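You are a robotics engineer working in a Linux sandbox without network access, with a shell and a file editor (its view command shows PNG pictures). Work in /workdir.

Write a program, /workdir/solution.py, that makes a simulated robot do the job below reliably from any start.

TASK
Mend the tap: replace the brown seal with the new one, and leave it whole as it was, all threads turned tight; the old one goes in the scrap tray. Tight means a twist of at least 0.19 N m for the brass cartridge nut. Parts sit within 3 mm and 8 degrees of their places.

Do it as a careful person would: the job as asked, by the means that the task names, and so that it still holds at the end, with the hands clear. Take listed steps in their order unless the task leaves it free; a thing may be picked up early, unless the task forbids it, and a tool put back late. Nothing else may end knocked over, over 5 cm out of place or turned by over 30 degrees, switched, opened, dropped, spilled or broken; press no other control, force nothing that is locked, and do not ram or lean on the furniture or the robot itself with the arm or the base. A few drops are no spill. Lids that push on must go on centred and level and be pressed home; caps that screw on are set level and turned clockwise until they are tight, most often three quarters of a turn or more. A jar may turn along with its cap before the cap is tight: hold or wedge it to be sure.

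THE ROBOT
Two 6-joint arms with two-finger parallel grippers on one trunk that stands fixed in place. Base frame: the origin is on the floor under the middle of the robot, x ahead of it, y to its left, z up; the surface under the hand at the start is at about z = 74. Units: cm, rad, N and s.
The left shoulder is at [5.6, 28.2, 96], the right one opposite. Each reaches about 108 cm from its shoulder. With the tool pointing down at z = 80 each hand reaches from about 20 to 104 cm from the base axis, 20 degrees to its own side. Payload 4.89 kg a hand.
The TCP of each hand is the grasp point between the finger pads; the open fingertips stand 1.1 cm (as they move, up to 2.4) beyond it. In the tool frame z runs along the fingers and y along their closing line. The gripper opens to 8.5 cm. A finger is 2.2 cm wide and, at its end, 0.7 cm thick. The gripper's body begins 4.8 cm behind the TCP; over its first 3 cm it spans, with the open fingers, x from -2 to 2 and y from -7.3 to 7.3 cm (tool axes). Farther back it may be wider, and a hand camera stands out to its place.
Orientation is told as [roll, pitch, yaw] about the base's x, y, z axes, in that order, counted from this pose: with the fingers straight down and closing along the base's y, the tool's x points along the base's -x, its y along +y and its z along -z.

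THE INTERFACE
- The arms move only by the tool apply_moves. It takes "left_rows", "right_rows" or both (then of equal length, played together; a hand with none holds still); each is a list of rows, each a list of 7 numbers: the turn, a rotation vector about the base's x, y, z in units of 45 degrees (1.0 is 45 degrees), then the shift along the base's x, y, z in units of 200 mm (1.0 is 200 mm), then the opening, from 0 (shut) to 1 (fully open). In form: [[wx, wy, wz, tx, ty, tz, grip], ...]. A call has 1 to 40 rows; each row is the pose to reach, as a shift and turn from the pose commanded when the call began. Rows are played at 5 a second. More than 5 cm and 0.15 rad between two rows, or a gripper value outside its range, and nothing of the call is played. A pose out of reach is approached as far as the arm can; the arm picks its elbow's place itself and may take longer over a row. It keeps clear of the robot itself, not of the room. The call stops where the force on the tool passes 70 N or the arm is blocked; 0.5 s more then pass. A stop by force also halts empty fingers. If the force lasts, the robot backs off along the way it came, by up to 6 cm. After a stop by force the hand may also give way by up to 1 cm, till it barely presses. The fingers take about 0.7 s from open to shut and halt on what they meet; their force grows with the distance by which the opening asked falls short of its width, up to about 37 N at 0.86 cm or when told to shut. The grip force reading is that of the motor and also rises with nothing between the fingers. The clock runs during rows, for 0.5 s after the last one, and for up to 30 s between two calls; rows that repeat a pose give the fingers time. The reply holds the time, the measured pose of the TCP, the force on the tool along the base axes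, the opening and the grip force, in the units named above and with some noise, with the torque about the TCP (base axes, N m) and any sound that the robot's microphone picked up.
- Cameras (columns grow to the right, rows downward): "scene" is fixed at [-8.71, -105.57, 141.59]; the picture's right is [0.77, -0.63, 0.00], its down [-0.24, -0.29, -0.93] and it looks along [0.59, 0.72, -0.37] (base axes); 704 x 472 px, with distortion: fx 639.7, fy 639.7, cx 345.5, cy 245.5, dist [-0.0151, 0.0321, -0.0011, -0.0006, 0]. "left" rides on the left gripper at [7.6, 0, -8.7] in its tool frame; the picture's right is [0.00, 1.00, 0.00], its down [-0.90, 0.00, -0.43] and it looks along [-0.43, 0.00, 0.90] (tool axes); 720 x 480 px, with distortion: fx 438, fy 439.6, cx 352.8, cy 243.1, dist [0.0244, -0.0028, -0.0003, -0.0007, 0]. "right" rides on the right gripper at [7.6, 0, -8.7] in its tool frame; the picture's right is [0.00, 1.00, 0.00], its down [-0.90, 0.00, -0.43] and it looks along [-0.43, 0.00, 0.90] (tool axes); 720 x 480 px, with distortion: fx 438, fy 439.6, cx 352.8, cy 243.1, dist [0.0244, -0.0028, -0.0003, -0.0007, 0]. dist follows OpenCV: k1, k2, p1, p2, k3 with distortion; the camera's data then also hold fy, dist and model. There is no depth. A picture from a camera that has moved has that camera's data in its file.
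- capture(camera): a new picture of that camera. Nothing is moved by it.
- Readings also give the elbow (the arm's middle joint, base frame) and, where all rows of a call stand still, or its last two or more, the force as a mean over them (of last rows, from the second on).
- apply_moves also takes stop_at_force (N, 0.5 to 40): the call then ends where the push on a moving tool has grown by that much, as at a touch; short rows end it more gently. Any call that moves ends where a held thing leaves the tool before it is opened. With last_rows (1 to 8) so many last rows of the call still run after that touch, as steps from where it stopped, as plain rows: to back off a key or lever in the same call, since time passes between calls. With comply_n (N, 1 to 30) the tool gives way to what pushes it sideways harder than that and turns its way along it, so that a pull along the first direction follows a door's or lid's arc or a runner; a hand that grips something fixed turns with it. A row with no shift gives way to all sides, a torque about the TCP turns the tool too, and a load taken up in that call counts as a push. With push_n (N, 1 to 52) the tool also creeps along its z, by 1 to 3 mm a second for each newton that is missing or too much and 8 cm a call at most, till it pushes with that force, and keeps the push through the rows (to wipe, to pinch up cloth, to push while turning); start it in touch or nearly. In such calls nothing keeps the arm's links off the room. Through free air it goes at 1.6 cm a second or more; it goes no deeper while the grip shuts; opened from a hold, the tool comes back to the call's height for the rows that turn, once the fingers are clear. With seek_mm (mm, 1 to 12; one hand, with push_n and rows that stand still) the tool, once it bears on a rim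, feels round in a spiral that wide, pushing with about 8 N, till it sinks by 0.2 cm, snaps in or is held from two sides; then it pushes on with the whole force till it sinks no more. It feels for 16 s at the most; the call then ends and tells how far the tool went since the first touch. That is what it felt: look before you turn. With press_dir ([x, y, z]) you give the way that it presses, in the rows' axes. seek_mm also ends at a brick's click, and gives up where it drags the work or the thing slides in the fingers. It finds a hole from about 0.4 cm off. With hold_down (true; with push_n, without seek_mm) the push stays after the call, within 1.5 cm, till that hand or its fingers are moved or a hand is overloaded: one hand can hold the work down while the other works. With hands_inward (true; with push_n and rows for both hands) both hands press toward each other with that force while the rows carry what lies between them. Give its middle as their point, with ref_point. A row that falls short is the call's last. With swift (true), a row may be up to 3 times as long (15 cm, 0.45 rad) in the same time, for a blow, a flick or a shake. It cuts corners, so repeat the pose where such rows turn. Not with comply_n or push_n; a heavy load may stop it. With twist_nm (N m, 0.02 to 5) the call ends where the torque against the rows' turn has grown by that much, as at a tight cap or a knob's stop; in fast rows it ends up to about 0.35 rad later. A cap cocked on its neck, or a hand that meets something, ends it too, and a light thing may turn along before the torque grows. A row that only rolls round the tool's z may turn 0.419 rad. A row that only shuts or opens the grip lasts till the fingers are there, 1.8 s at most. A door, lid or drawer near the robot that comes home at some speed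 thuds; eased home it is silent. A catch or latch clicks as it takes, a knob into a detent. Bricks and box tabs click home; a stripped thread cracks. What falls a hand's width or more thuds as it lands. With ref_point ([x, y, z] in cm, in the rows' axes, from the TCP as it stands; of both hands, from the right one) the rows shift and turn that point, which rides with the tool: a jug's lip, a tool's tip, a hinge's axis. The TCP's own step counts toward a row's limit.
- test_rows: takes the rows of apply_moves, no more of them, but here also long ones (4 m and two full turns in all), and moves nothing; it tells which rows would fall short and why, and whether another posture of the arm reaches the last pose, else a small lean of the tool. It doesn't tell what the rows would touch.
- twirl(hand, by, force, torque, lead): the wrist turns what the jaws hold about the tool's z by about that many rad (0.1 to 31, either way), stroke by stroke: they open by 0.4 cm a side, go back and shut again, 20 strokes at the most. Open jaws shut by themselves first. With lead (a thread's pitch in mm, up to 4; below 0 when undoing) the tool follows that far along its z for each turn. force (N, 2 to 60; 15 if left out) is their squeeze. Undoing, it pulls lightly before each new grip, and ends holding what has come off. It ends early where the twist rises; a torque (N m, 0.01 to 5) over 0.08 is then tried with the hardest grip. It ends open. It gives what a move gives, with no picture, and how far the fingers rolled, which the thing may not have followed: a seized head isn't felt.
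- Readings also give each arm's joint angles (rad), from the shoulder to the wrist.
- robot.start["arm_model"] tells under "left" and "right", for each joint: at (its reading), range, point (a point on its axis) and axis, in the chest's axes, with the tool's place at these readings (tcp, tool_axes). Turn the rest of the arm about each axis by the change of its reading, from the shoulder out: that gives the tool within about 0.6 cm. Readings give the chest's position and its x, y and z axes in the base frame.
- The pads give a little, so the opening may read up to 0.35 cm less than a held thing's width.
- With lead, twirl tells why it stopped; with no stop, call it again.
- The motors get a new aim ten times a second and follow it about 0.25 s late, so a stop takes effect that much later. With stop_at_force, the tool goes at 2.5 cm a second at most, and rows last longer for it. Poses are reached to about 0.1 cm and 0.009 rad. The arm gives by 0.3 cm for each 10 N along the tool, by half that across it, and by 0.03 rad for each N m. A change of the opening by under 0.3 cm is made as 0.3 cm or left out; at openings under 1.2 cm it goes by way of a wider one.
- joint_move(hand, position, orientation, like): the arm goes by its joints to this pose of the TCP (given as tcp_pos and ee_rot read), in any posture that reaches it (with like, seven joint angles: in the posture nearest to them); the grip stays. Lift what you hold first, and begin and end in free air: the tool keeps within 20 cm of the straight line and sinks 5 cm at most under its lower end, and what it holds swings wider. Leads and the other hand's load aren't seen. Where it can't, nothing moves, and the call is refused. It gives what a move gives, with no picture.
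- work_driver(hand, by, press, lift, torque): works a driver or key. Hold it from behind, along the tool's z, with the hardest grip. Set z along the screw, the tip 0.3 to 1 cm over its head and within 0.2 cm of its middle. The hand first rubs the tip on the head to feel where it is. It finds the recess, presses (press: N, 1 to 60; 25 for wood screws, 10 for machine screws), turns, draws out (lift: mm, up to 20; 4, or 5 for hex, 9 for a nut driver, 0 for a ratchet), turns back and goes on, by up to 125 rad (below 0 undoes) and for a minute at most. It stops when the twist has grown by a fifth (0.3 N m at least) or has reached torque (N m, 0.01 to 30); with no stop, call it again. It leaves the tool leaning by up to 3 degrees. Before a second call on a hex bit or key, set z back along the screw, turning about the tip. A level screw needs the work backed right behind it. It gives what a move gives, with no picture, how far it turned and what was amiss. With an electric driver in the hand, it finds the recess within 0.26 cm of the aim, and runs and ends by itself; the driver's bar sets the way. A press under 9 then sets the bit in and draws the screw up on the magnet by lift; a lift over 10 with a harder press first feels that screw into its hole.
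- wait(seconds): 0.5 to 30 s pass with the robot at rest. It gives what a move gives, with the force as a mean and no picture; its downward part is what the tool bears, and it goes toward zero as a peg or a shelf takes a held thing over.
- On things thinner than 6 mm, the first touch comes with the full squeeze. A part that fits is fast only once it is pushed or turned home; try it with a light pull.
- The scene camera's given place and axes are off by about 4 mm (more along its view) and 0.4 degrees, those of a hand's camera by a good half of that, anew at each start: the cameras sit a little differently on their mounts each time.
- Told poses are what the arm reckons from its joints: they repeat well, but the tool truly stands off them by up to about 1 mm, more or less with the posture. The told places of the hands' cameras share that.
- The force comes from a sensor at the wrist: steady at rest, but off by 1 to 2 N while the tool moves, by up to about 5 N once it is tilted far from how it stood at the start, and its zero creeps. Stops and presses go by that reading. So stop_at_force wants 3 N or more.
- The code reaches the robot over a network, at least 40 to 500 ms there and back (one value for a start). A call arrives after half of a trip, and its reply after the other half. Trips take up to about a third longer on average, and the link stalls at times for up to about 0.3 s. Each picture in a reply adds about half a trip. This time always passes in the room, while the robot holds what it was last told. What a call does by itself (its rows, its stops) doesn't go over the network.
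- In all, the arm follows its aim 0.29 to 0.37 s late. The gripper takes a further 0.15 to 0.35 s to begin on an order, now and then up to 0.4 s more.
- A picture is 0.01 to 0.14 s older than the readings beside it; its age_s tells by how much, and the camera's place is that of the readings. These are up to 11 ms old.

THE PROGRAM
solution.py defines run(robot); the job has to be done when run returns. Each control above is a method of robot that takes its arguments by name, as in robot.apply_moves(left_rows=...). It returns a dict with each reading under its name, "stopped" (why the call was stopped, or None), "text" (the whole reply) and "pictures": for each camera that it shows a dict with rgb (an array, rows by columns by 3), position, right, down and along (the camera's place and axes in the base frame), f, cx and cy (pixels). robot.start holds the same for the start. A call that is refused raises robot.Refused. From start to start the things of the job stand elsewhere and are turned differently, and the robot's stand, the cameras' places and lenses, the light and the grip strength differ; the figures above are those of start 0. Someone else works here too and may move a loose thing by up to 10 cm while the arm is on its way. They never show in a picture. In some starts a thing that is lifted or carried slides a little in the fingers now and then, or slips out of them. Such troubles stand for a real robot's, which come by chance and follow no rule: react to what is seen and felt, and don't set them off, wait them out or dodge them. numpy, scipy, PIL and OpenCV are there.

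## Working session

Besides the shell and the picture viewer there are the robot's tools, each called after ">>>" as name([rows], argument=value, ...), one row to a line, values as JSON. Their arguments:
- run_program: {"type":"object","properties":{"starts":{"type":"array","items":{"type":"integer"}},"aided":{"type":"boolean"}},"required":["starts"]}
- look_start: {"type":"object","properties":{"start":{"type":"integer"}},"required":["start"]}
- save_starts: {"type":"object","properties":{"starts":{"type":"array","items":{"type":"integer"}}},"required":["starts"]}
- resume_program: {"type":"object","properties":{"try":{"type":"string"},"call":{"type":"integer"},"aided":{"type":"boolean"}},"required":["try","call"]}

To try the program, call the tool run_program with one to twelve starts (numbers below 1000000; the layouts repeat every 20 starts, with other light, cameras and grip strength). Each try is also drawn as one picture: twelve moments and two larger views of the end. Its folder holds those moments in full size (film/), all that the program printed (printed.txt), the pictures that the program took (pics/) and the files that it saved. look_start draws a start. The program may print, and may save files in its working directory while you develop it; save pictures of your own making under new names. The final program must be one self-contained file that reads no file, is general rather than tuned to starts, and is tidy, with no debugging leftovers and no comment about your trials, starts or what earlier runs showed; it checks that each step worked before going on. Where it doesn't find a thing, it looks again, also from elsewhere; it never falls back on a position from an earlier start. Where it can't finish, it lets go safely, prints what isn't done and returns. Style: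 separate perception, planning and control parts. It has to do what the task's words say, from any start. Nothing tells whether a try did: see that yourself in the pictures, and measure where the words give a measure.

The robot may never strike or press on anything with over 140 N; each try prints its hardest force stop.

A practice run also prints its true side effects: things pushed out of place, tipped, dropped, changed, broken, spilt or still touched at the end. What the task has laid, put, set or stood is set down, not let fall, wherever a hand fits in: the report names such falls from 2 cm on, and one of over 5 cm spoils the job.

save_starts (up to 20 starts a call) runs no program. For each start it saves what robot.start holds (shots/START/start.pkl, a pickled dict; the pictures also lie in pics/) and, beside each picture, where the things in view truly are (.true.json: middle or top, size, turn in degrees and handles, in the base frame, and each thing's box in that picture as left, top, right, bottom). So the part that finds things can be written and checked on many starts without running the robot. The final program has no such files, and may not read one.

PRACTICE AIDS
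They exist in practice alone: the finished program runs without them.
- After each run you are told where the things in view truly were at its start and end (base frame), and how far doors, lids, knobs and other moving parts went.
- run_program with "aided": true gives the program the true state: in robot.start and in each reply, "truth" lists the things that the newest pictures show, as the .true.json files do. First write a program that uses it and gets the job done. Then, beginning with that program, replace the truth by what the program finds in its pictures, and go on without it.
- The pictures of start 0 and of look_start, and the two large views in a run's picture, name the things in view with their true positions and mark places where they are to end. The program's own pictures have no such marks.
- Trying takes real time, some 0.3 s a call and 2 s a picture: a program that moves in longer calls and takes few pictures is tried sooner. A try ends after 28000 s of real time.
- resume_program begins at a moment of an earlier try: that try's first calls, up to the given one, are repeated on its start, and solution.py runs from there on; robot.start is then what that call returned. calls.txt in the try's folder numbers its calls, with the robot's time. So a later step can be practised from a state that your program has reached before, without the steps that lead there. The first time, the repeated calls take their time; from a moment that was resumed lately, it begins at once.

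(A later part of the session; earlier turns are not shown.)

>>> run_program(starts=[140,141,142,143,144,145,146,147,148,149,150,151], aided=true)

```text
start 140: the program ran to its end; ended at 1105 s after 447 calls; force stops 0; side effects: tap old seal was dropped, not set down; picture: runs/060_start140/film.png
truly, at the start (base frame, cm): new seal middle [73.6, -24.3, 75.7], turned -114.0 degrees; chrome spout middle [65.0, 7.6, 81.0], turned -140.0 degrees; white bearing ring middle [68.0, 4.0, 83.2], turned -90.0 degrees; chrome dome middle [68.0, 4.0, 85.4], turned -90.0 degrees; tap lever middle [64.7, 4.0, 88.7], turned -90.0 degrees; brown seal middle [68.0, 4.0, 79.0], turned -90.0 degrees; scrap tray top [71.0, 34.0, 74.4], turned -90.0 degrees; scrap tray middle [71.0, 34.0, 75.2], turned -90.0 degrees
truly, at the end (base frame, cm): new seal middle [73.6, -24.3, 75.7], turned -114.0 degrees; chrome spout middle [53.1, 17.6, 75.7], turned -141.0 degrees; chrome dome middle [40.0, 22.8, 75.8], turned -90.0 degrees; blue cartridge middle [68.0, 4.0, 86.0], turned -90.0 degrees; brass cartridge nut middle [44.0, 12.0, 75.5], turned -101.0 degrees; tap lever middle [40.7, 0.8, 75.3], turned -91.0 degrees; brown seal middle [78.2, 10.5, 74.3], turned -145.0 degrees; scrap tray top [71.0, 34.0, 74.4], turned -90.0 degrees
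  [drop] put the old seal in the scrap tray carry_seal_off [69.0, 13.0, 95.0]
Trying again to put the old seal in the scrap tray: it slipped out of the fingers.
Trying again to put the old seal in the scrap tray: it is neither on the bench nor on the column.
Trying again to put the old seal in the scrap tray: it is neither on the bench nor on the column.
Trying again to put the old seal in the scrap tray: it is neither on the bench nor on the column.
Trying again to put the old seal in the scrap tray: it is neither on the bench nor on the column.
Trying again to put the old seal in the scrap tray: it is neither on the bench nor on the column.
Trying again to put the old seal in the scrap tray: it is neither on the bench nor on the column.
Trying again to put the old seal in the scrap tray: it is neither on the bench nor on the column.
Stopped: too many setbacks. Not done: put the old seal in the scrap tray; fit the new seal; put back the spout; put back the bearing ring; put back the nut; put back the dome; put back the lever; leave the spout as it stood.

start 141: the program ran to its end; ended at 1864 s after 709 calls; force stops 0; side effects: none; picture: runs/060_start141/film.png
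truly, at the start (base frame, cm): new seal middle [65.6, -23.4, 75.7], turned -105.0 degrees; chrome spout middle [65.0, -2.4, 81.0], turned -140.0 degrees; white bearing ring middle [68.0, -6.0, 83.2], turned -90.0 degrees; chrome dome middle [68.0, -6.0, 85.4], turned -90.0 degrees; tap lever middle [64.7, -6.0, 88.7], turned -90.0 degrees; brown seal middle [68.0, -6.0, 79.0], turned -90.0 degrees; scrap tray top [71.0, 24.0, 74.4], turned -90.0 degrees; seal rest middle [65.6, -23.4, 74.7], turned -105.0 degrees; scrap tray middle [71.0, 24.0, 75.2], turned -90.0 degrees
truly, at the end (base frame, cm): new seal middle [65.6, -23.4, 75.7], turned -105.0 degrees; chrome spout middle [65.0, -2.4, 81.0], turned -140.0 degrees; white bearing ring middle [68.0, -6.0, 83.2], turned -90.0 degrees; blue cartridge middle [68.0, -6.0, 86.0], turned -90.0 degrees; brass cartridge nut middle [68.0, -6.0, 85.0], turned -90.0 degrees; tap lever middle [40.7, -8.9, 75.3], turned -90.0 degrees; brown seal middle [68.0, -6.0, 79.0], turned -90.0 degrees; scrap tray top [71.0, 24.0, 74.4], turned -90.0 degrees; seal rest middle [65.6, -23.4, 74.7], turned -105.0 degrees; flow meter middle [61.2, 57.5, 79.3], turned -90.0 degrees; flow meter middle [61.2, 50.9, 79.3], turned -90.0 degrees; flow meter middle [61.2, 64.1, 79.3], turned -90.0 degrees; brass air vent middle [67.6, 57.5, 79.1], turned -90.0 degrees; brass air vent middle [67.6, 50.9, 79.1], turned -90.0 degrees; flow meter middle [67.6, 64.1, 79.3], turned -90.0 degrees
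  [drop] take off the dome lay_down [59.0, 0.0, 95.0]
Trying again to take off the dome: it slipped out of the fingers.
Trying again to take off the dome: it is not on the tap.
Trying again to take off the dome: it is not on the tap.
Trying again to take off the dome: it is not on the tap.
Trying again to take off the dome: it is not on the tap.
Trying again to take off the dome: it is not on the tap.
Trying again to take off the dome: it is not on the tap.
Trying again to take off the dome: it is not on the tap.
Stopped: too many setbacks. Not done: take off the dome; take off the nut; take off the bearing ring; take off the spout; put the old seal in the scrap tray; fit the new seal; put back the spout; put back the bearing ring; put back the nut; put back the dome; put back the lever; leave the spout as it stood.

start 142: the program ran to its end; ended at 1329 s after 576 calls; force stops 1, the hardest at 70 N; side effects: none; picture: runs/060_start142/film.png
truly, at the start (base frame, cm): new seal middle [58.6, -19.0, 75.7], turned -89.0 degrees; chrome spout middle [65.0, 2.6, 81.0], turned -140.0 degrees; white bearing ring middle [68.0, -1.0, 83.2], turned -90.0 degrees; chrome dome middle [68.0, -1.0, 85.4], turned -90.0 degrees; tap lever middle [64.7, -1.0, 88.7], turned -90.0 degrees; brown seal middle [68.0, -1.0, 79.0], turned -90.0 degrees; scrap tray top [71.0, 29.0, 74.4], turned -90.0 degrees; scrap tray middle [71.0, 29.0, 75.2], turned -90.0 degrees; seal rest middle [58.6, -19.0, 74.7], turned -89.0 degrees
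truly, at the end (base frame, cm): new seal middle [68.0, -1.0, 79.0], turned 104.0 degrees; chrome spout middle [65.1, 2.6, 81.0], turned -141.0 degrees; chrome dome middle [68.0, -1.0, 85.4], turned 3.0 degrees; blue cartridge middle [68.0, -1.0, 86.0], turned -90.0 degrees; tap lever middle [64.7, -0.9, 88.7], turned -90.0 degrees; brown seal middle [71.2, 29.5, 74.7], turned 71.0 degrees; scrap tray top [71.0, 29.0, 74.4], turned -90.0 degrees; seal rest middle [60.0, -16.2, 74.7], turned -84.0 degrees; tap leaflet middle [88.3, -24.7, 87.3], turned -104.0 degrees; brass air vent middle [67.6, 55.9, 79.1], turned -90.0 degrees; brass air vent middle [67.6, 62.5, 79.1], turned -90.0 degrees
  [drop] take off the nut lay_down [44.0, 7.0, 82.0]
Trying again to take off the nut: it slipped out of the fingers.
  [drop] put the old seal in the scrap tray carry_seal_off [69.0, 9.0, 95.0]
Trying again to put the old seal in the scrap tray: it slipped out of the fingers.
  [drop] fit the new seal fit_new_seal [68.0, -2.0, 95.0]
Trying again to fit the new seal: it slipped out of the fingers.
Trying again to fit the new seal: it slipped out of the fingers.
Trying again to fit the new seal: it slipped out of the fingers.
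  [turn] -0.3
Trying again to put back the dome: the fingers did not find it.
  [drop] put back the dome put_on [61.0, 5.0, 95.0]
Trying again to put back the dome: it slipped out of the fingers.
The tap is mended and the old seal lies in the scrap tray.

start 143: the program ran to its end; ended at 960 s after 454 calls; force stops 0; side effects: tap old seal was dropped, not set down; picture: runs/060_start143/film.png
truly, at the start (base frame, cm): new seal middle [53.5, -27.1, 75.7], turned -123.0 degrees; chrome spout middle [60.0, 2.6, 81.0], turned -140.0 degrees; white bearing ring middle [63.0, -1.0, 83.2], turned -90.0 degrees; chrome dome middle [63.0, -1.0, 85.4], turned -90.0 degrees; tap lever middle [59.7, -1.0, 88.7], turned -90.0 degrees; brown seal middle [63.0, -1.0, 79.0], turned -90.0 degrees; scrap tray top [66.0, 29.0, 74.4], turned -90.0 degrees; seal rest middle [53.5, -27.1, 74.7], turned -123.0 degrees; tap leaflet middle [88.0, -25.1, 87.3], turned -80.0 degrees; scrap tray middle [66.0, 29.0, 75.2], turned -90.0 degrees
truly, at the end (base frame, cm): new seal middle [73.4, -15.0, 74.3], turned 49.0 degrees; chrome spout middle [48.0, 12.6, 75.7], turned -140.0 degrees; white bearing ring middle [50.0, -1.9, 74.3], turned -90.0 degrees; chrome dome middle [35.0, 18.1, 75.8], turned -90.0 degrees; blue cartridge middle [63.0, -1.0, 86.0], turned -90.0 degrees; brass cartridge nut middle [39.0, 7.0, 75.5], turned -102.0 degrees; tap lever middle [35.6, -3.9, 75.3], turned -90.0 degrees; brown seal middle [65.8, 28.1, 74.7], turned -89.0 degrees; scrap tray top [66.0, 29.0, 74.4], turned -90.0 degrees; flow meter middle [56.2, 55.9, 79.3], turned -90.0 degrees; flow meter middle [56.2, 62.5, 79.3], turned -90.0 degrees; flow meter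 middle [56.2, 69.1, 79.3], turned -90.0 degrees; brass air vent middle [62.6, 55.9, 79.1], turned -90.0 degrees; brass air vent middle [62.6, 62.5, 79.1], turned -90.0 degrees; flow meter middle [62.6, 69.1, 79.3], turned -90.0 degrees; tap leaflet middle [88.0, -25.1, 87.3], turned -80.0 degrees
  [drop] put the old seal in the scrap tray carry_seal_off [66.0, 29.0, 90.0]
Trying again to put the old seal in the scrap tray: it slipped out of the fingers.
  [drop] fit the new seal fit_new_seal [60.0, -10.0, 95.0]
Trying again to fit the new seal: it slipped out of the fingers.
Trying again to fit the new seal: it is neither on the bench nor on the column.
Trying again to fit the new seal: it is neither on the bench nor on the column.
Trying again to fit the new seal: it is neither on the bench nor on the column.
Trying again to fit the new seal: it is neither on the bench nor on the column.
Trying again to fit the new seal: it is neither on the bench nor on the column.
Trying again to fit the new seal: it is neither on the bench nor on the column.
Trying again to fit the new seal: it is neither on the bench nor on the column.
Stopped: too many setbacks. Not done: fit the new seal; put back the spout; put back the bearing ring; put back the nut; put back the dome; put back the lever; leave the spout as it stood.

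start 144: the program ran to its end; ended at 980 s after 428 calls; force stops 0; side effects: tap old seal was dropped, not set down; picture: runs/060_start144/film.png
truly, at the start (base frame, cm): new seal middle [72.3, -26.9, 75.7], turned -111.0 degrees; chrome spout middle [65.0, -2.4, 81.0], turned -140.0 degrees; white bearing ring middle [68.0, -5.9, 83.2], turned -90.0 degrees; chrome dome middle [68.0, -6.0, 85.4], turned -90.0 degrees; tap lever middle [64.7, -6.0, 88.7], turned -90.0 degrees; brown seal middle [68.0, -6.0, 79.0], turned -90.0 degrees; scrap tray top [71.0, 24.0, 74.4], turned -90.0 degrees; seal rest middle [72.3, -26.9, 74.7], turned -111.0 degrees; scrap tray middle [71.0, 24.0, 75.2], turned -90.0 degrees; tap leaflet middle [91.8, -36.0, 87.3], turned -84.0 degrees; flow meter middle [61.2, 50.9, 79.3], turned -90.0 degrees
truly, at the end (base frame, cm): new seal middle [72.3, -26.9, 75.7], turned -111.0 degrees; chrome spout middle [53.0, 7.5, 75.7], turned -140.0 degrees; white bearing ring middle [55.0, -6.9, 74.3], turned -90.0 degrees; chrome dome middle [40.0, 13.0, 75.8], turned -90.0 degrees; blue cartridge middle [68.0, -6.0, 86.0], turned -90.0 degrees; brass cartridge nut middle [44.0, 2.0, 75.5], turned -101.0 degrees; tap lever middle [40.7, -8.9, 75.3], turned -91.0 degrees; brown seal middle [70.2, 19.0, 77.0], turned -179.0 degrees; scrap tray top [70.9, 25.1, 74.4], turned -89.0 degrees; seal rest middle [72.3, -26.9, 74.7], turned -111.0 degrees
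  [drop] take off the spout lay_down [53.0, 8.0, 91.0]
Trying again to take off the spout: it slipped out of the fingers.
  [drop] put the old seal in the scrap tray carry_seal_off [70.0, 15.0, 95.0]
Trying again to put the old seal in the scrap tray: it slipped out of the fingers.
Trying again to put the old seal in the scrap tray: the fingers did not find it.
Trying again to put the old seal in the scrap tray: it is neither on the bench nor on the column.
Trying again to put the old seal in the scrap tray: it is neither on the bench nor on the column.
Trying again to put the old seal in the scrap tray: it is neither on the bench nor on the column.
Trying again to put the old seal in the scrap tray: it is neither on the bench nor on the column.
Trying again to put the old seal in the scrap tray: it is neither on the bench nor on the column.
Trying again to put the old seal in the scrap tray: it is neither on the bench nor on the column.
Stopped: too many setbacks. Not done: put the old seal in the scrap tray; fit the new seal; put back the spout; put back the bearing ring; put back the nut; put back the dome; put back the lever; leave the spout as it stood.

start 145: the program ran to its end; ended at 1136 s after 469 calls; force stops 3, the hardest at 82 N; side effects: none; picture: runs/060_start145/film.png
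truly, at the start (base frame, cm): new seal middle [57.0, -24.3, 75.7], turned -86.0 degrees; chrome spout middle [65.0, -2.4, 81.0], turned -140.0 degrees; white bearing ring middle [68.0, -5.9, 83.2], turned -90.0 degrees; chrome dome middle [68.0, -6.0, 85.4], turned -90.0 degrees; tap lever middle [64.7, -6.0, 88.7], turned -90.0 degrees; brown seal middle [68.0, -6.0, 79.0], turned -90.0 degrees; scrap tray top [71.0, 24.0, 74.4], turned -90.0 degrees; seal rest middle [57.0, -24.3, 74.7], turned -86.0 degrees; tap leaflet middle [87.3, -31.5, 87.3], turned -101.0 degrees; scrap tray middle [71.0, 24.0, 75.2], turned -90.0 degrees; flow meter middle [61.2, 50.9, 79.3], turned -90.0 degrees; brass air vent middle [67.6, 50.9, 79.1], turned -90.0 degrees
truly, at the end (base frame, cm): new seal middle [68.0, -6.0, 79.0], turned 140.0 degrees; chrome spout middle [63.8, -4.0, 81.0], turned -116.0 degrees; chrome dome middle [68.0, -5.9, 85.3], turned -90.0 degrees; tap lever middle [64.9, -4.7, 88.7], turned -112.0 degrees; brown seal middle [70.8, 23.2, 74.7], turned -90.0 degrees; scrap tray top [71.0, 24.1, 74.4], turned -90.0 degrees; flow meter middle [61.2, 57.5, 79.3], turned -90.0 degrees; flow meter middle [61.2, 50.9, 79.3], turned -90.0 degrees; flow meter middle [61.2, 64.1, 79.3], turned -90.0 degrees; seal rest middle [57.1, -25.3, 74.7], turned -89.0 degrees; tap leaflet middle [87.3, -31.5, 87.3], turned -101.0 degrees; brass air vent middle [67.6, 57.5, 79.1], turned -90.0 degrees; brass air vent middle [67.6, 50.9, 79.1], turned -90.0 degrees; flow meter middle [67.6, 64.1, 79.3], turned -90.0 degrees
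  [drop] fit the new seal fit_new_seal [58.0, -23.0, 95.0]
Trying again to fit the new seal: it slipped out of the fingers.
Trying again to fit the new seal: it slipped out of the fingers.
  [turn] 0.45
Trying again to leave the spout as it stood: the right arm was stopped on its way.
Trying again to leave the spout as it stood: the right arm was stopped on its way.
Trying again to leave the spout as it stood: the right arm was stopped on its way.
Trying again to leave the spout as it stood: the fingers did not find it.
Trying again to leave the spout as it stood: the fingers did not find it.
Trying again to leave the spout as it stood: the fingers did not find it.
Trying again to leave the spout as it stood: the fingers did not find it.
Trying again to leave the spout as it stood: the spout can't be made out.
Stopped: too many setbacks. Not done: leave the spout as it stood.

start 146: the program ran to its end; ended at 868 s after 407 calls; force stops 0; side effects: none; picture: runs/060_start146/film.png
truly, at the start (base frame, cm): new seal middle [59.0, -25.1, 75.7], turned -51.0 degrees; chrome spout middle [70.0, -7.4, 81.0], turned -140.0 degrees; white bearing ring middle [73.0, -10.9, 83.2], turned -90.0 degrees; chrome dome middle [73.0, -11.0, 85.4], turned -90.0 degrees; tap lever middle [69.7, -11.0, 88.7], turned -90.0 degrees; brown seal middle [73.0, -11.0, 79.0], turned -90.0 degrees; scrap tray top [76.0, 19.0, 74.4], turned -90.0 degrees; seal rest middle [59.0, -25.1, 74.7], turned -51.0 degrees
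truly, at the end (base frame, cm): new seal middle [73.0, -11.0, 79.0], turned -89.0 degrees; chrome spout middle [70.0, -7.4, 81.0], turned -140.0 degrees; white bearing ring middle [73.0, -10.9, 83.2], turned -76.0 degrees; chrome dome middle [73.0, -11.0, 85.3], turned -90.0 degrees; blue cartridge middle [73.0, -11.0, 86.0], turned -90.0 degrees; tap lever middle [69.7, -10.9, 88.7], turned -90.0 degrees; brown seal middle [76.3, 18.2, 74.7], turned -90.0 degrees; scrap tray top [76.0, 19.0, 74.4], turned -90.0 degrees; seal rest middle [59.1, -24.7, 74.7], turned -51.0 degrees; flow meter middle [66.2, 52.5, 79.3], turned -90.0 degrees; flow meter middle [66.2, 59.1, 79.3], turned -90.0 degrees; flow meter middle [66.2, 45.9, 79.3], turned -90.0 degrees
  [drop] take off the bearing ring lay_down [60.0, -12.0, 81.0]
Trying again to take off the bearing ring: it slipped out of the fingers.
  [drop] fit the new seal fit_new_seal [73.0, -12.0, 89.0]
Trying again to fit the new seal: it slipped out of the fingers.
  [turn] -0.13
The tap is mended and the old seal lies in the scrap tray.

start 147: the program ran to its end; ended at 1083 s after 513 calls; force stops 0; side effects: none; picture: runs/060_start147/film.png
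truly, at the start (base frame, cm): new seal middle [61.0, -12.2, 75.7], turned -58.0 degrees; chrome spout middle [65.0, 12.6, 81.0], turned -140.0 degrees; white bearing ring middle [68.0, 9.0, 83.2], turned -90.0 degrees; chrome dome middle [68.0, 9.0, 85.4], turned -90.0 degrees; tap lever middle [64.7, 9.0, 88.7], turned -90.0 degrees; brown seal middle [68.0, 9.0, 79.0], turned -90.0 degrees; scrap tray top [71.0, 39.0, 74.4], turned -90.0 degrees; scrap tray middle [71.0, 39.0, 75.2], turned -90.0 degrees; flow meter middle [61.2, 65.9, 79.3], turned -90.0 degrees; brass air vent middle [67.6, 65.9, 79.1], turned -90.0 degrees; seal rest middle [61.0, -12.2, 74.7], turned -58.0 degrees
truly, at the end (base frame, cm): new seal middle [68.0, 8.9, 79.0], turned -82.0 degrees; chrome spout middle [65.1, 12.5, 81.0], turned -141.0 degrees; chrome dome middle [68.0, 9.0, 85.3], turned -91.0 degrees; blue cartridge middle [68.0, 9.0, 86.0], turned -90.0 degrees; tap lever middle [64.7, 9.0, 88.7], turned -90.0 degrees; brown seal middle [70.8, 38.1, 74.7], turned -90.0 degrees; scrap tray top [71.0, 39.0, 74.4], turned -90.0 degrees; tap leaflet middle [92.1, -9.8, 87.3], turned -100.0 degrees; flow meter middle [61.2, 65.9, 79.3], turned -90.0 degrees; seal rest middle [60.9, -12.1, 74.7], turned -59.0 degrees; flow meter middle [61.2, 72.5, 79.3], turned -90.0 degrees; brass air vent middle [67.6, 65.9, 79.1], turned -90.0 degrees
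Trying again to take off the dome: it slipped out of the fingers.
Trying again to fit the new seal: it slipped out of the fingers.
Trying again to fit the new seal: the fingers did not find it.
  [turn] -0.13
The tap is mended and the old seal lies in the scrap tray.

start 148: the program ran to its end; ended at 538 s after 233 calls; force stops 0; side effects: none; picture: runs/060_start148/film.png
truly, at the start (base frame, cm): new seal middle [55.7, -20.5, 75.7], turned -120.0 degrees; chrome spout middle [65.0, 12.6, 81.0], turned -140.0 degrees; white bearing ring middle [68.0, 9.1, 83.2], turned -90.0 degrees; chrome dome middle [68.0, 9.0, 85.4], turned -90.0 degrees; tap lever middle [64.7, 9.0, 88.7], turned -90.0 degrees; brown seal middle [68.0, 9.0, 79.0], turned -90.0 degrees; scrap tray top [71.0, 39.0, 74.4], turned -90.0 degrees; seal rest middle [55.7, -20.5, 74.7], turned -120.0 degrees; scrap tray middle [71.0, 39.0, 75.2], turned -90.0 degrees
truly, at the end (base frame, cm): new seal middle [55.7, -20.5, 75.7], turned -120.0 degrees; chrome spout middle [65.0, 12.6, 81.0], turned -140.0 degrees; white bearing ring middle [68.0, 9.1, 83.2], turned -90.0 degrees; chrome dome middle [68.0, 9.1, 86.0], turned -90.0 degrees; blue cartridge middle [68.0, 9.0, 86.0], turned -90.0 degrees; brass cartridge nut middle [68.0, 9.0, 85.0], turned -90.0 degrees; tap lever middle [40.7, 6.0, 75.3], turned -92.0 degrees; brown seal middle [68.0, 9.0, 79.0], turned -90.0 degrees; scrap tray top [71.0, 39.0, 74.4], turned -90.0 degrees; flow meter middle [61.2, 65.9, 79.3], turned -90.0 degrees; flow meter middle [61.2, 72.5, 79.3], turned -90.0 degrees; brass air vent middle [67.6, 65.9, 79.1], turned -90.0 degrees
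  [drop] take off the dome lift_off [68.0, 9.0, 95.0]
Trying again to take off the dome: it slipped out of the fingers.
Trying again to take off the dome: the right arm can't get there.
Trying again to take off the dome: the right arm can't get there.
Trying again to take off the dome: the right arm can't get there.
Trying again to take off the dome: the right arm can't get there.
Trying again to take off the dome: the right arm can't get there.
Trying again to take off the dome: the right arm can't get there.
Trying again to take off the dome: the right arm can't get there.
Stopped: too many setbacks. Not done: take off the dome; take off the nut; take off the bearing ring; take off the spout; put the old seal in the scrap tray; fit the new seal; put back the spout; put back the bearing ring; put back the nut; put back the dome; put back the lever; leave the spout as it stood.

start 149: the program ran to its end; ended at 1243 s after 570 calls; force stops 0; side effects: none; picture: runs/060_start149/film.png
truly, at the start (base frame, cm): new seal middle [66.4, -29.7, 75.7], turned -87.0 degrees; chrome spout middle [60.0, 2.6, 81.0], turned -140.0 degrees; white bearing ring middle [63.0, -1.0, 83.2], turned -90.0 degrees; chrome dome middle [63.0, -1.0, 85.4], turned -90.0 degrees; tap lever middle [59.7, -1.0, 88.7], turned -90.0 degrees; brown seal middle [63.0, -1.0, 79.0], turned -90.0 degrees; scrap tray top [66.0, 29.0, 74.4], turned -90.0 degrees; scrap tray middle [66.0, 29.0, 75.2], turned -90.0 degrees
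truly, at the end (base frame, cm): new seal middle [62.9, -1.0, 79.0], turned 89.0 degrees; chrome spout middle [60.0, 2.5, 81.0], turned -141.0 degrees; chrome dome middle [63.0, -1.0, 85.3], turned -84.0 degrees; tap lever middle [59.7, -1.0, 88.7], turned -90.0 degrees; brown seal middle [65.9, 28.2, 74.7], turned -90.0 degrees; scrap tray top [66.0, 29.0, 74.4], turned -90.0 degrees; flow meter middle [56.2, 55.9, 79.3], turned -90.0 degrees; flow meter middle [56.2, 62.5, 79.3], turned -90.0 degrees; brass air vent middle [62.6, 55.9, 79.1], turned -90.0 degrees; brass air vent middle [62.6, 62.5, 79.1], turned -90.0 degrees; tap leaflet middle [83.3, -25.7, 87.3], turned -93.0 degrees; parts block middle [62.5, 62.5, 75.3], turned -90.0 degrees; dial thermometer middle [69.2, 58.5, 77.8], turned -90.0 degrees
  [drop] fit the new seal fit_new_seal [63.0, -5.0, 95.0]
Trying again to fit the new seal: it slipped out of the fingers.
Trying again to fit the new seal: the fingers did not find it.
Trying again to fit the new seal: the fingers did not find it.
Trying again to fit the new seal: the fingers did not find it.
Trying again to fit the new seal: the fingers did not find it.
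  [turn] 0.13
  [drop] put back the spout put_on [48.0, 13.0, 86.0]
Trying again to put back the spout: it slipped out of the fingers.
  [turn] 0.13
  [drop] put back the dome lower [63.0, -1.0, 93.0]
Trying again to put back the dome: it slipped out of the fingers.
Trying again to put back the lever: it slipped out of the fingers.
The tap is mended and the old seal lies in the scrap tray.

start 150: the program ran to its end; ended at 765 s after 357 calls; force stops 0; side effects: none; picture: runs/060_start150/film.png
truly, at the start (base frame, cm): new seal middle [53.3, -14.1, 75.7], turned -93.0 degrees; chrome spout middle [60.0, 7.6, 81.0], turned -140.0 degrees; white bearing ring middle [63.0, 4.0, 83.2], turned -90.0 degrees; chrome dome middle [63.0, 4.0, 85.4], turned -90.0 degrees; tap lever middle [59.7, 4.0, 88.7], turned -90.0 degrees; brown seal middle [63.0, 4.0, 79.0], turned -90.0 degrees; scrap tray top [66.0, 34.0, 74.4], turned -90.0 degrees; seal rest middle [53.3, -14.1, 74.7], turned -93.0 degrees; tap leaflet middle [83.9, -10.1, 87.3], turned -107.0 degrees; scrap tray middle [66.0, 34.0, 75.2], turned -90.0 degrees
truly, at the end (base frame, cm): new seal middle [63.0, 4.0, 79.0], turned -86.0 degrees; chrome spout middle [60.1, 7.5, 81.0], turned -140.0 degrees; chrome dome middle [63.1, 4.0, 85.3], turned -89.0 degrees; tap lever middle [59.7, 4.1, 88.7], turned -90.0 degrees; brown seal middle [66.2, 33.7, 74.7], turned -90.0 degrees; scrap tray top [66.0, 34.0, 74.4], turned -90.0 degrees; tap leaflet middle [83.9, -10.1, 87.3], turned -107.0 degrees; flow meter middle [56.2, 60.9, 79.3], turned -90.0 degrees; flow meter middle [56.2, 67.5, 79.3], turned -90.0 degrees; seal rest middle [53.5, -14.0, 74.7], turned -94.0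 degrees; brass air vent middle [62.6, 60.9, 79.1], turned -90.0 degrees; brass air vent middle [62.6, 67.5, 79.1], turned -90.0 degrees; dial thermometer middle [69.2, 63.5, 77.8], turned -90.0 degrees; parts block middle [62.5, 67.5, 75.3], turned -90.0 degrees
  [drop] put the old seal in the scrap tray carry_seal_off [66.0, 34.0, 81.0]
Trying again to put the old seal in the scrap tray: it slipped out of the fingers.
  [drop] fit the new seal fit_new_seal [53.0, -15.0, 95.0]
Trying again to fit the new seal: it slipped out of the fingers.
  [turn] -0.13
The tap is mended and the old seal lies in the scrap tray.

start 151: the program ran to its end; ended at 875 s after 384 calls; force stops 0; side effects: none; picture: runs/060_start151/film.png
truly, at the start (base frame, cm): new seal middle [57.6, -28.1, 75.7], turned -73.0 degrees; chrome spout middle [60.0, 2.6, 81.0], turned -140.0 degrees; white bearing ring middle [63.0, -1.0, 83.2], turned -90.0 degrees; chrome dome middle [63.0, -1.0, 85.4], turned -90.0 degrees; tap lever middle [59.7, -1.0, 88.7], turned -90.0 degrees; brown seal middle [63.0, -1.0, 79.0], turned -90.0 degrees; scrap tray top [66.0, 29.0, 74.4], turned -90.0 degrees; seal rest middle [57.6, -28.1, 74.7], turned -73.0 degrees; tap leaflet middle [86.4, -17.6, 87.3], turned -92.0 degrees; scrap tray middle [66.0, 29.0, 75.2], turned -90.0 degrees
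truly, at the end (base frame, cm): new seal middle [57.6, -28.1, 75.7], turned -73.0 degrees; chrome spout middle [60.0, 2.5, 81.0], turned -139.0 degrees; white bearing ring middle [49.9, -1.9, 74.3], turned -90.0 degrees; chrome dome middle [35.0, 18.0, 75.8], turned -90.0 degrees; blue cartridge middle [63.0, -1.0, 86.0], turned -90.0 degrees; brass cartridge nut middle [39.0, 7.0, 75.5], turned -102.0 degrees; tap lever middle [35.7, -4.1, 75.3], turned -91.0 degrees; brown seal middle [63.0, -1.0, 79.0], turned -90.0 degrees; scrap tray top [66.0, 29.0, 74.4], turned -90.0 degrees; flow meter middle [56.2, 55.9, 79.3], turned -90.0 degrees; flow meter middle [56.2, 62.5, 79.3], turned -90.0 degrees; flow meter middle [56.2, 69.1, 79.3], turned -90.0 degrees; brass air vent middle [62.6, 55.9, 79.1], turned -90.0 degrees; brass air vent middle [62.6, 62.5, 79.1], turned -90.0 degrees; flow meter middle [62.6, 69.1, 79.3], turned -90.0 degrees; parts block middle [62.5, 62.5, 75.3], turned -90.0 degrees
Trying again to take off the spout: it slipped out of the fingers.
Trying again to take off the spout: the right arm can't get there.
Trying again to take off the spout: the right arm can't get there.
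Trying again to take off the spout: the right arm can't get there.
Trying again to take off the spout: the right arm can't get there.
Trying again to take off the spout: the right arm can't get there.
Trying again to take off the spout: the right arm can't get there.
Trying again to take off the spout: the right arm can't get there.
Stopped: too many setbacks. Not done: take off the spout; put the old seal in the scrap tray; fit the new seal; put back the spout; put back the bearing ring; put back the nut; put back the dome; put back the lever; leave the spout as it stood.
```

```bash
cd /workdir; grep -n -A14 'STEP take off the spout' runs/060_start151/log.txt | cut -c1-250; echo; grep -A14 'drop' runs/060_start148/log.txt | cut -c1-250
```

```text
129:STEP take off the spout
130-109 R see_on_tap 248.3 p[50.02, -2.0, 95.01] e[-0.0, -0.0, 0.0] f[0.2, -0.5, -0.1] tz-0.02 a7.2 w7.29 g0.1 [62.99, -0.96, 81.0] T1 Y130 in[-12.91, 1.09, 14.06]  
131-110 R see_on_tap 250.8 p[63.05, -1.01, 96.96] e[-0.0, -0.0, -0.87] f[0.3, 0.0, 1.1] tz0.0 a8.5 w8.53 g0.0 [62.99, -0.96, 81.0] T1 Y130 in[0.11, 0.06, 15.96]  
132-111 LOOK take_off>lift_off>grip_on_tap>see_on_tap
133-112 R reach_for 252.6 p[59.79, 2.78, 95.03] e[-0.0, -0.0, -0.86] f[1.1, -0.4, 0.6] tz0.0 a4.6 w4.64 g0.1 [62.99, -0.96, 81.0] T1 Y130 in[-4.9, 0.07, 14.04]  
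134-113 R reach_for 254.7 p[59.85, 2.79, 86.97] e[-0.0, -0.0, -0.86] f[0.5, 0.1, 1.3] tz0.0 a4.6 w4.64 g0.0 [62.99, -0.96, 81.0] T1 Y130 in[-4.88, -0.02, 5.98]  
135-114 R reach_for 257.6 p[59.83, 2.73, 82.5] e[-0.0, -0.0, -0.86] f[-0.5, -0.1, 1.8] tz0.03 a4.6 w4.64 g0.0 [62.99, -0.96, 81.0] T1 Y130 in[-4.86, 0.01, 1.51]  
136-115 R grip_on_tap 259.6 p[59.83, 2.73, 82.51] e[-0.0, -0.0, -0.86] f[-0.4, -0.1, 1.7] tz0.04 a0.0 w2.59 g36.0 [62.99, -1.06, 81.0] T1 Y130 in[-4.93, -0.05, 1.52]  
137-116 R lift_off 262.9 p[59.87, 2.76, 84.7] e[-0.0, -0.0, -0.86] f[0.4, -0.9, 0.8] tz-0.03 a0.0 w0.0 g29.0 [63.11, -0.96, 81.0] T2 Y132 in[-4.92, 0.07, 3.71] SR 8  held thing left the tool; the commanded pose 
138-117 R lift_off 265.0 p[59.87, 2.77, 84.69] e[-0.0, -0.0, -0.86] f[-0.5, -0.9, 0.3] tz-0.01 a4.6 w4.59 g0.1 [63.05, -1.01, 81.0] T2 Y131 in[-4.93, -0.02, 3.7]  
139-PRINT Trying again to take off the spout: it slipped out of the fingers.
140-118 R find 266.9 p[59.84, 2.77, 95.01] e[-0.0, -0.0, -0.86] f[-0.1, 0.1, 0.3] tz-0.01 a4.6 w4.59 g0.1 [63.05, -1.01, 81.0] T2 Y131 in[-4.93, 0.02, 14.02]  
141-119 R find 269.3 p[49.07, -0.98, 104.99] e[0.0, -0.0, 0.0] f[0.0, -0.5, 1.1] tz-0.02 a8.5 w8.53 g0.1 [63.05, -1.01, 81.0] T2 Y131 in[-13.86, -0.11, 24.06]  
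142-120 LOOK take_off>find
143-  SEE spout [64.06, 3.0] L74.5 h143.1 score 0.26 err[1.01, 4.01] 12.1 T2 z81.0

PRINT [drop] [68.0, 9.0, 95.0]
34 R lift_off 66.0 p[67.95, 8.83, 94.97] e[-0.0, 0.0, 0.0] f[0.0, -0.5, -0.5] tz-0.02 a0.0 w7.1 g0.0 [68.0, 9.1, 86.0] T4 Y-180 in[-0.05, 0.31, 8.97]  
35 R lift_off 67.8 p[67.95, 8.83, 94.97] e[-0.0, 0.0, 0.0] f[0.1, -0.5, -0.6] tz-0.02 a7.6 w7.57 g0.1 [68.0, 9.1, 86.0] T4 Y-180 in[-0.05, 0.31, 8.97]  
PRINT Trying again to take off the dome: it slipped out of the fingers.
36 R find 70.0 p[53.93, 8.89, 105.01] e[-0.0, 0.0, 0.0] f[0.3, 0.1, 0.1] tz-0.01 a8.5 w8.5 g0.0 [68.0, 9.1, 86.0] T4 Y-180 in[-14.07, 0.23, 19.01]  
37 LOOK take_off>find
  SEE dome [69.55, 13.83] L74.5 h-164.0 score 0.27 err[1.55, 4.73] 16.0 T4 z86.0
  SEE dome@180 [69.06, 4.58] L74.5 h-179.6 score 0.20 
  SEE dome@90 [61.34, 3.74] L74.5 h-51.4 score 0.19 
38 R find 74.5 p[37.86, 6.83, 105.0] e[-0.0, -0.0, 1.57] f[0.4, 0.2, -0.3] tz0.0 a8.5 w8.5 g0.0 [68.0, 9.1, 86.0] T4 Y-180 in[-2.26, -30.08, 19.09]  
39 LOOK take_off>find
  SEE dome [27.97, 2.49] L74.5 h-158.3 score 0.15 err[-40.03, -6.61] 21.7 T4 z86.0
  SEE dome@180 [61.32, 12.4] L74.5 h-170.1 score 0.11 
  SEE dome@90 [25.93, 1.46] L74.5 h-52.0 score 0.60 
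40 R make_out 80.2 p[22.63, 4.56, 95.0] e[0.0, 0.0, -0.75] f[0.1, 0.1, -0.5] tz0.0 a8.5 w8.5 g0.1 [68.0, 9.1, 86.0] T4 Y-180 in[-29.98, 34.35, 9.01]  
```

```bash
cd /workdir && sed -n '144,260p' runs/060_start151/log.txt | cut -c1-200 | grep -v 'SEE.*score 0\.[0-2]' | head -70; grep -n -B3 -A3 'TEXT' runs/060_start148/log.txt | head -24 | cut -c1-330
```

```text
  SEE spout@90 [58.14, 6.56] L74.5 h-42.9 score 0.50 
121 R make_out 273.6 p[56.28, 10.67, 94.94] e[0.0, -0.0, -1.15] f[-0.3, -0.4, 1.4] tz0.03 a8.5 w8.53 g0.1 [63.05, -1.01, 81.0] T2 Y131 in[-13.4, 1.44, 13.97]  
122 LOOK take_off>find>make_out
123 R make_out 278.2 p[54.88, 3.54, 94.95] e[0.0, -0.0, 0.75] f[-0.1, -0.8, -0.2] tz0.01 a8.5 w8.53 g0.0 [63.05, -1.01, 81.0] T2 Y131 in[-2.81, -8.97, 13.92]  
124 LOOK take_off>find>make_out
125 R make_out 282.9 p[62.1, 4.41, 95.04] e[0.01, -0.0, 2.65] f[-0.4, -0.5, 0.5] tz-0.02 a8.5 w8.53 g0.2 [63.05, -1.01, 81.0] T2 Y131 in[3.46, 4.24, 14.05]  
126 LOOK take_off>find>make_out
127 R look_closely 287.4 p[58.09, 6.6, 95.0] e[0.0, -0.0, 2.39] f[0.8, -0.2, 0.8] tz0.0 a8.5 w8.53 g0.0 [63.05, -1.01, 81.0] T2 Y131 in[8.87, 2.11, 13.98]  
128 R look_closely 289.6 p[58.1, 6.57, 84.98] e[0.0, -0.0, 2.39] f[0.1, 0.1, 0.5] tz0.02 a8.5 w8.53 g0.1 [63.05, -1.01, 81.0] T2 Y131 in[8.81, 2.15, 3.96]  
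129 LOOK take_off>find>look_closely
130 R find 292.0 p[58.11, 6.58, 95.0] e[0.0, -0.0, 2.39] f[0.1, -0.5, -0.3] tz-0.03 a8.5 w8.53 g0.1 [63.05, -1.01, 81.0] T2 Y131 in[8.85, 2.11, 13.98]  
131 R find 295.0 p[33.06, -3.04, 104.97] e[0.0, -0.0, 1.57] f[0.4, -0.1, 0.4] tz-0.01 a8.5 w8.53 g0.0 [63.05, -1.01, 81.0] T2 Y131 in[-1.98, -30.06, 23.88]  
132 LOOK take_off>find
  SEE spout@90 [21.03, -11.0] L74.5 h93.5 score 0.35 
  SEE spout@90 [57.85, 7.61] L74.5 h-47.1 score 0.34 
133 R find 299.9 p[58.02, -1.05, 105.02] e[0.0, 0.0, 0.0] f[0.0, 0.3, 0.7] tz0.01 a8.5 w8.53 g0.1 [63.05, -1.01, 81.0] T2 Y131 in[-5.1, -0.02, 24.0]  
134 LOOK take_off>find
  SEE spout@90 [57.34, 6.11] L74.5 h-42.8 score 0.46 
135 R make_out 304.2 p[55.49, 10.19, 94.97] e[0.0, -0.0, -1.15] f[0.1, -0.8, 0.5] tz0.02 a8.5 w8.53 g0.0 [63.05, -1.01, 81.0] T2 Y131 in[-13.29, 2.26, 14.0]  
136 LOOK take_off>find>make_out
137 R make_out 308.8 p[54.11, 3.04, 95.02] e[0.0, -0.0, 0.75] f[-0.1, -0.1, 0.7] tz0.0 a8.5 w8.53 g0.1 [63.05, -1.01, 81.0] T2 Y131 in[-3.74, -9.12, 13.99]  
138 LOOK take_off>find>make_out
139 R make_out 313.5 p[61.31, 4.02, 95.0] e[0.0, 0.0, 2.65] f[-0.4, -1.0, 0.8] tz0.01 a8.5 w8.53 g0.0 [63.05, -1.01, 81.0] T2 Y131 in[3.92, 3.53, 14.02]  
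140 LOOK take_off>find>make_out
141 R look_closely 318.1 p[57.35, 6.12, 95.08] e[0.0, 0.0, 2.4] f[0.4, -0.8, 0.5] tz0.0 a8.5 w8.53 g0.1 [63.05, -1.01, 81.0] T2 Y131 in[9.02, 1.3, 14.09]  
142 R look_closely 320.4 p[57.34, 6.13, 84.99] e[0.0, 0.0, 2.4] f[-0.3, -0.2, 1.2] tz0.01 a8.5 w8.53 g0.1 [63.05, -1.01, 81.0] T2 Y131 in[9.04, 1.35, 4.0]  
143 LOOK take_off>find>look_closely
144 R find 322.8 p[57.35, 6.14, 95.03] e[0.0, 0.0, 2.4] f[-0.2, -0.7, 0.4] tz-0.01 a8.5 w8.53 g0.0 [63.05, -1.01, 81.0] T2 Y131 in[9.04, 1.32, 14.04]  
145 R find 327.8 p[51.02, 22.98, 104.96] e[0.0, -0.0, 0.0] f[0.5, -1.2, 0.0] tz0.0 a8.5 w8.53 g0.1 [63.05, -1.01, 81.0] T2 Y131 in[-11.93, -24.13, 23.86]  
146 LOOK take_off>find
147 R find 332.7 p[31.05, 18.99, 105.01] e[0.0, -0.0, 1.57] f[-0.1, -0.7, 1.0] tz-0.02 a8.5 w8.53 g0.0 [63.05, -1.01, 81.0] T2 Y131 in[19.97, -32.17, 23.8]  
148 LOOK take_off>find
  SEE spout@90 [20.88, 18.22] L74.5 h92.5 score 0.39 
  SEE spout@90 [20.84, 22.63] L74.5 h-92.1 score 0.43 
149 R make_out 336.5 p[25.68, 21.26, 101.2] e[0.0, 0.0, 0.76] f[0.2, -0.8, 0.8] tz0.01 a8.5 w8.53 g0.2 [63.05, -1.01, 81.0] T2 Y131 in[-11.79, -41.98, 19.99]  
   TEXT ['right hand out of reach, approached as far as the arm can: row 8 (row 8: the arm would meet the other arm; short by 1.1 cm and 0.14 rad)'] [1.063, 0.407, 0.0, 1.414, 1.822, 1.566, 0.305]
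150 R make_out 337.5 p[25.69, 21.25, 101.21] e[0.01, 0.0, 0.76] f[0.1, -0.6, 0.7] tz0.01 a8.5 w8.53 g0.1 [63.05, -1.01, 81.0] T2 Y131 in[-11.79, -42.0, 19.92]  
   TEXT ['right hand out of reach, approached as far as the arm can: row 1 (row 1: the arm would meet the other arm; short by 1.0 cm and 0.122 rad)'] [1.063, 0.407, 0.0, 1.414, 1.822, 1.566, 0.304]
151 R make_out 338.6 p[25.69, 21.25, 101.21] e[0.01, 0.0, 0.76] f[0.2, -0.5, 0.5] tz0.02 a8.5 w8.53 g0.0 [63.05, -1.01, 81.0] T2 Y131 in[-11.79, -42.0, 19.92]  
   TEXT ['right hand out of reach, approached as far as the arm can: row 1 (row 1: the arm would meet the other arm; short by 1.0 cm and 0.122 rad)'] [1.063, 0.407, 0.0, 1.414, 1.822, 1.566, 0.304]
PRINT Trying again to take off the spout: the right arm can't get there.
152 R find 341.9 p[48.98, -1.03, 104.98] e[-0.0, -0.0, 0.0] f[-0.1, 0.0, 0.4] tz0.01 a8.5 w8.53 g0.0 [63.05, -1.01, 81.0] T2 Y131 in[-14.02, 0.09, 24.01]  
153 LOOK take_off>find
  SEE spout@90 [58.16, 6.55] L74.5 h-42.7 score 0.48 
154 R make_out 346.2 p[56.32, 10.68, 94.97] e[-0.0, -0.0, -1.15] f[0.0, -0.9, 1.0] tz0.02 a8.5 w8.53 g0.0 [63.05, -1.01, 81.0] T2 Y131 in[-13.39, 1.4, 13.99]  
155 LOOK take_off>find>make_out
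156 R make_out 350.9 p[54.85, 3.54, 95.0] e[-0.0, -0.0, 0.75] f[-0.3, 0.4, 0.4] tz0.01 a8.5 w8.53 g0.1 [63.05, -1.01, 81.0] T2 Y131 in[-2.85, -8.87, 14.04]  
157 LOOK take_off>find>make_out
158 R make_out 355.5 p[62.1, 4.38, 94.96] e[-0.01, -0.0, 2.65] f[-0.4, -0.7, 0.4] tz-0.02 a8.5 w8.53 g0.1 [63.05, -1.01, 81.0] T2 Y131 in[3.43, 4.42, 13.91]  
159 LOOK take_off>find>make_out
160 R look_closely 360.2 p[58.14, 6.57, 94.97] e[-0.0, -0.0, 2.4] f[0.6, -1.2, 0.2] tz0.01 a8.5 w8.53 g0.0 [63.05, -1.01, 81.0] T2 Y131 in[8.81, 2.28, 13.93]  
161 R look_closely 362.3 p[58.16, 6.58, 84.97] e[-0.0, -0.0, 2.4] f[0.1, -0.3, 0.9] tz0.02 a8.5 w8.53 g0.0 [63.05, -1.01, 81.0] T2 Y131 in[8.76, 2.27, 3.92]  
162 LOOK take_off>find>look_closely
163 R find 364.7 p[58.15, 6.55, 95.03] e[-0.0, -0.0, 2.4] f[0.4, -1.3, -0.4] tz0.01 a8.5 w8.53 g0.1 [63.05, -1.01, 81.0] T2 Y131 in[8.79, 2.29, 13.98]  
164 R find 367.8 p[33.05, -2.96, 105.01] e[-0.0, -0.0, 1.57] f[0.9, -0.7, 0.3] tz-0.02 a8.5 w8.53 g0.0 [63.05, -1.01, 81.0] T2 Y131 in[-1.84, -29.96, 24.07]  
165 LOOK take_off>find
  SEE spout@90 [20.87, -9.6] L74.5 h91.3 score 0.44 
  SEE spout@90 [57.86, 7.61] L74.5 h-47.0 score 0.32 
166 R make_out 374.0 p[17.56, -6.51, 95.01] e[-0.0, -0.0, -0.76] f[0.4, -0.3, 0.3] tz-0.01 a8.5 w8.53 g0.0 [63.05, -1.01, 81.0] T2 Y131 in[-29.12, 35.43, 13.89]  
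167 LOOK take_off>find>make_out
101-  SEE dome@180 [61.06, 36.56] L74.5 h-122.2 score 0.15 
102-  SEE dome@90 [25.42, 22.54] L74.5 h-91.3 score 0.47 
103-61 R make_out 132.1 p[26.77, 26.53, 98.57] e[0.0, 0.0, 0.16] f[-0.4, 0.0, -0.3] tz0.0 a8.5 w8.5 g0.0 [68.0, 9.1, 86.0] T4 Y-180 in[-38.09, -23.61, 12.37]  
104:   TEXT ['right hand out of reach, approached as far as the arm can: row 12 (row 12: the arm would meet the other arm; short by 0.4 cm and 0.052 rad)'] [1.087, 0.552, 0.0, 1.262, 1.813, 1.567, 0.932]
105-62 R make_out 133.0 p[26.79, 26.52, 98.54] e[0.0, 0.0, 0.16] f[-0.2, -0.3, -0.3] tz0.0 a8.5 w8.5 g0.2 [68.0, 9.1, 86.0] T4 Y-180 in[-38.03, -23.67, 12.34]  
106:   TEXT ['right hand out of reach, approached as far as the arm can: row 1 (row 1: the arm would meet the other arm; short by 0.9 cm and 0.105 rad)'] [1.087, 0.552, 0.0, 1.262, 1.812, 1.567, 0.93]
107-63 R make_out 133.9 p[26.78, 26.51, 98.54] e[0.0, 0.0, 0.16] f[-0.2, -0.1, -0.2] tz0.0 a8.5 w8.5 g0.1 [68.0, 9.1, 86.0] T4 Y-180 in[-38.04, -23.67, 12.34]  
108:   TEXT ['right hand out of reach, approached as far as the arm can: row 1 (row 1: the arm would meet the other arm; short by 0.9 cm and 0.105 rad)'] [1.087, 0.552, 0.0, 1.262, 1.812, 1.567, 0.93]
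109-PRINT Trying again to take off the dome: the right arm can't get there.
110-64 R find 137.2 p[53.94, 8.82, 105.02] e[-0.0, 0.0, 0.0] f[0.0, 0.0, -0.5] tz-0.01 a8.5 w8.5 g0.1 [68.0, 9.1, 86.0] T4 Y-180 in[-14.1, 0.25, 18.99]  
111-65 LOOK take_off>find
--
158-  SEE dome@180 [61.06, 36.52] L74.5 h-135.7 score 0.16 
159-  SEE dome@90 [25.4, 22.85] L74.5 h-90.0 score 0.47 
160-89 R make_out 198.9 p[26.87, 26.72, 98.64] e[-0.0, -0.0, 0.17] f[0.1, -0.5, -0.6] tz0.01 a8.5 w8.5 g0.0 [68.0, 9.1, 86.0] T4 Y-180 in[-37.56, -24.22, 12.84]  
161:   TEXT ['right hand out of reach, approached as far as the arm can: row 12 (row 12: the arm would meet the other arm; short by 0.5 cm and 0.052 rad)'] [1.091, 0.559, 0.0, 1.248, 1.803, 1.576, 0.92]
162-90 R make_out 199.8 p[26.88, 26.73, 98.65] e[-0.0, -0.0, 0.17] f[-0.3, -0.3, -0.3] tz0.01 a8.5 w8.5 g0.1 [68.0, 9.1, 86.0] T4 Y-180 in[-37.49, -24.31, 12.85]  
163:   TEXT ['right hand out of reach, approached as far as the arm can: row 1 (row 1: the arm would meet the other arm; short by 0.9 cm and 0.105 rad)'] [1.091, 0.559, 0.0, 1.248, 1.803, 1.576, 0.918]
164-91 R make_out 200.7 p[26.87, 26.73, 98.65] e[-0.0, -0.0, 0.17] f[-0.2, -0.2, -0.1] tz0.01 a8.5 w8.5 g0.0 [68.0, 9.1, 86.0] T4 Y-180 in[-37.5, -24.31, 12.85]  
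165:   TEXT ['right hand out of reach, approached as far as the arm can: row 1 (row 1: the arm would meet the other arm; short by 0.9 cm and 0.105 rad)'] [1.091, 0.559, 0.0, 1.248, 1.803, 1.576, 0.918]
166-PRINT Trying again to take off the dome: the right arm can't get there.
167-92 R find 204.0 p[53.95, 8.84, 104.99] e[0.0, 0.0, 0.0] f[-0.2, 0.2, -0.7] tz0.0 a8.5 w8.5 g0.0 [68.0, 9.1, 86.0] T4 Y-180 in[-14.13, 0.22, 18.93]  
168-93 LOOK take_off>find
--
```

```bash
cd /workdir && for f in runs/*/printed.txt; do if grep -q 'old seal.*slipped' $f; then echo "$f: $(grep -B1 'old seal.*slipped' $f | cut -c1-90 | tr '\n' '|')"; fi; done; ls runs/060_start141 runs/060_start141/film; cat dev/m.py
```

```text
runs/059_start0/printed.txt:   [drop] put the old seal in the scrap tray carry_seal_off [71.0, 28.0, 95.0]|Trying again to put the old seal in the scrap tray: it slipped out of the fingers.|
runs/059_start1/printed.txt:   [drop] put the old seal in the scrap tray carry_seal_off [69.0, 4.0, 95.0]|Trying again to put the old seal in the scrap tray: it slipped out of the fingers.|Trying again to put the old seal in the scrap tray: it slipped out of the fingers.|Trying again to put the old seal in the scrap tray: it slipped out of the fingers.|--|Trying again to put the old seal in the scrap tray: the fingers did not find it.|Trying again to put the old seal in the scrap tray: it slipped out of the fingers.|
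runs/059_start10/printed.txt:   [drop] put the old seal in the scrap tray carry_seal_off [66.0, 34.0, 82.0]|Trying again to put the old seal in the scrap tray: it slipped out of the fingers.|
runs/059_start14/printed.txt:   [drop] put the old seal in the scrap tray lay_down [71.0, -26.0, 79.0]|Trying again to put the old seal in the scrap tray: it slipped out of the fingers.|
runs/059_start2/printed.txt:   [drop] put the old seal in the scrap tray carry_seal_off [71.0, 29.0, 95.0]|Trying again to put the old seal in the scrap tray: it slipped out of the fingers.|
runs/059_start6/printed.txt:   [drop] put the old seal in the scrap tray carry_seal_off [77.0, 19.0, 86.0]|Trying again to put the old seal in the scrap tray: it slipped out of the fingers.|
runs/059_start7/printed.txt:   [drop] put the old seal in the scrap tray carry_seal_off [71.0, 36.0, 95.0]|Trying again to put the old seal in the scrap tray: it slipped out of the fingers.|
runs/059_start8/printed.txt:   [drop] put the old seal in the scrap tray carry_seal_off [69.0, 16.0, 95.0]|Trying again to put the old seal in the scrap tray: it slipped out of the fingers.|Trying again to put the old seal in the scrap tray: it slipped out of the fingers.|Trying again to put the old seal in the scrap tray: the fingers did not find it.|Trying again to put the old seal in the scrap tray: it slipped out of the fingers.|
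runs/060_start140/printed.txt:   [drop] put the old seal in the scrap tray carry_seal_off [69.0, 13.0, 95.0]|Trying again to put the old seal in the scrap tray: it slipped out of the fingers.|
runs/060_start142/printed.txt:   [drop] put the old seal in the scrap tray carry_seal_off [69.0, 9.0, 95.0]|Trying again to put the old seal in the scrap tray: it slipped out of the fingers.|
runs/060_start143/printed.txt:   [drop] put the old seal in the scrap tray carry_seal_off [66.0, 29.0, 90.0]|Trying again to put the old seal in the scrap tray: it slipped out of the fingers.|
runs/060_start144/printed.txt:   [drop] put the old seal in the scrap tray carry_seal_off [70.0, 15.0, 95.0]|Trying again to put the old seal in the scrap tray: it slipped out of the fingers.|
runs/060_start150/printed.txt:   [drop] put the old seal in the scrap tray carry_seal_off [66.0, 34.0, 81.0]|Trying again to put the old seal in the scrap tray: it slipped out of the fingers.|
runs/060_start141:
calls.txt
film
film.png
log.pkl
log.txt
pics
printed.txt
solution.py

runs/060_start141/film:
00_0s.png
01_54s.png
02_106s.png
03_165s.png
04_268s.png
05_434s.png
06_682s.png
07_888s.png
08_1098s.png
09_1291s.png
10_1593s.png
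11_1864s.png
import sys,glob,os,pickle,re
from PIL import Image, ImageDraw
# usage: m.py run_dir_prefix cols scale regex|a:b
ds=sorted(glob.glob(f'/workdir/runs/{sys.argv[1]}*'))
cols=int(sys.argv[2]); sc=float(sys.argv[3]); sel=sys.argv[4] if len(sys.argv)>4 else '.'
items=[]
for d in ds:
    fs=[f for f in sorted(glob.glob(d+'/pics/*.png'),key=lambda f:int(os.path.basename(f).split('_')[0])) if not os.path.basename(f).startswith('000')]
    L=pickle.load(open(d+'/log.pkl','rb')) if os.path.exists(d+'/log.pkl') else [dict(tag='')]*len(fs)
    fs=fs[-len(L):]
    it=[(f,os.path.basename(d)+' '+os.path.basename(f)[:-4]+' '+l['tag']) for f,l in zip(fs,L)]
    if re.fullmatch(r'-?\d*:-?\d*',sel):
        a,b=sel.split(':'); it=it[int(a or 0):int(b) if b else None]
    else: it=[i for i in it if re.search(sel,i[1])]
    items+=it
w,h=int(720*sc),int(480*sc)
W=Image.new('RGB',(w*cols,h*((len(items)+cols-1)//cols)))
for i,(f,t) in enumerate(items):
    im=Image.open(f).convert('RGB')
    if 'scene' not in f: im=im.rotate(180)
    im=im.resize((w,h),Image.LANCZOS); ImageDraw.Draw(im).text((4,h-14),t,fill=(255,255,0))
    W.paste(im,((i%cols)*w,(i//cols)*h))
W.save('/workdir/pics/a.png'); print(len(items),W.size)
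```

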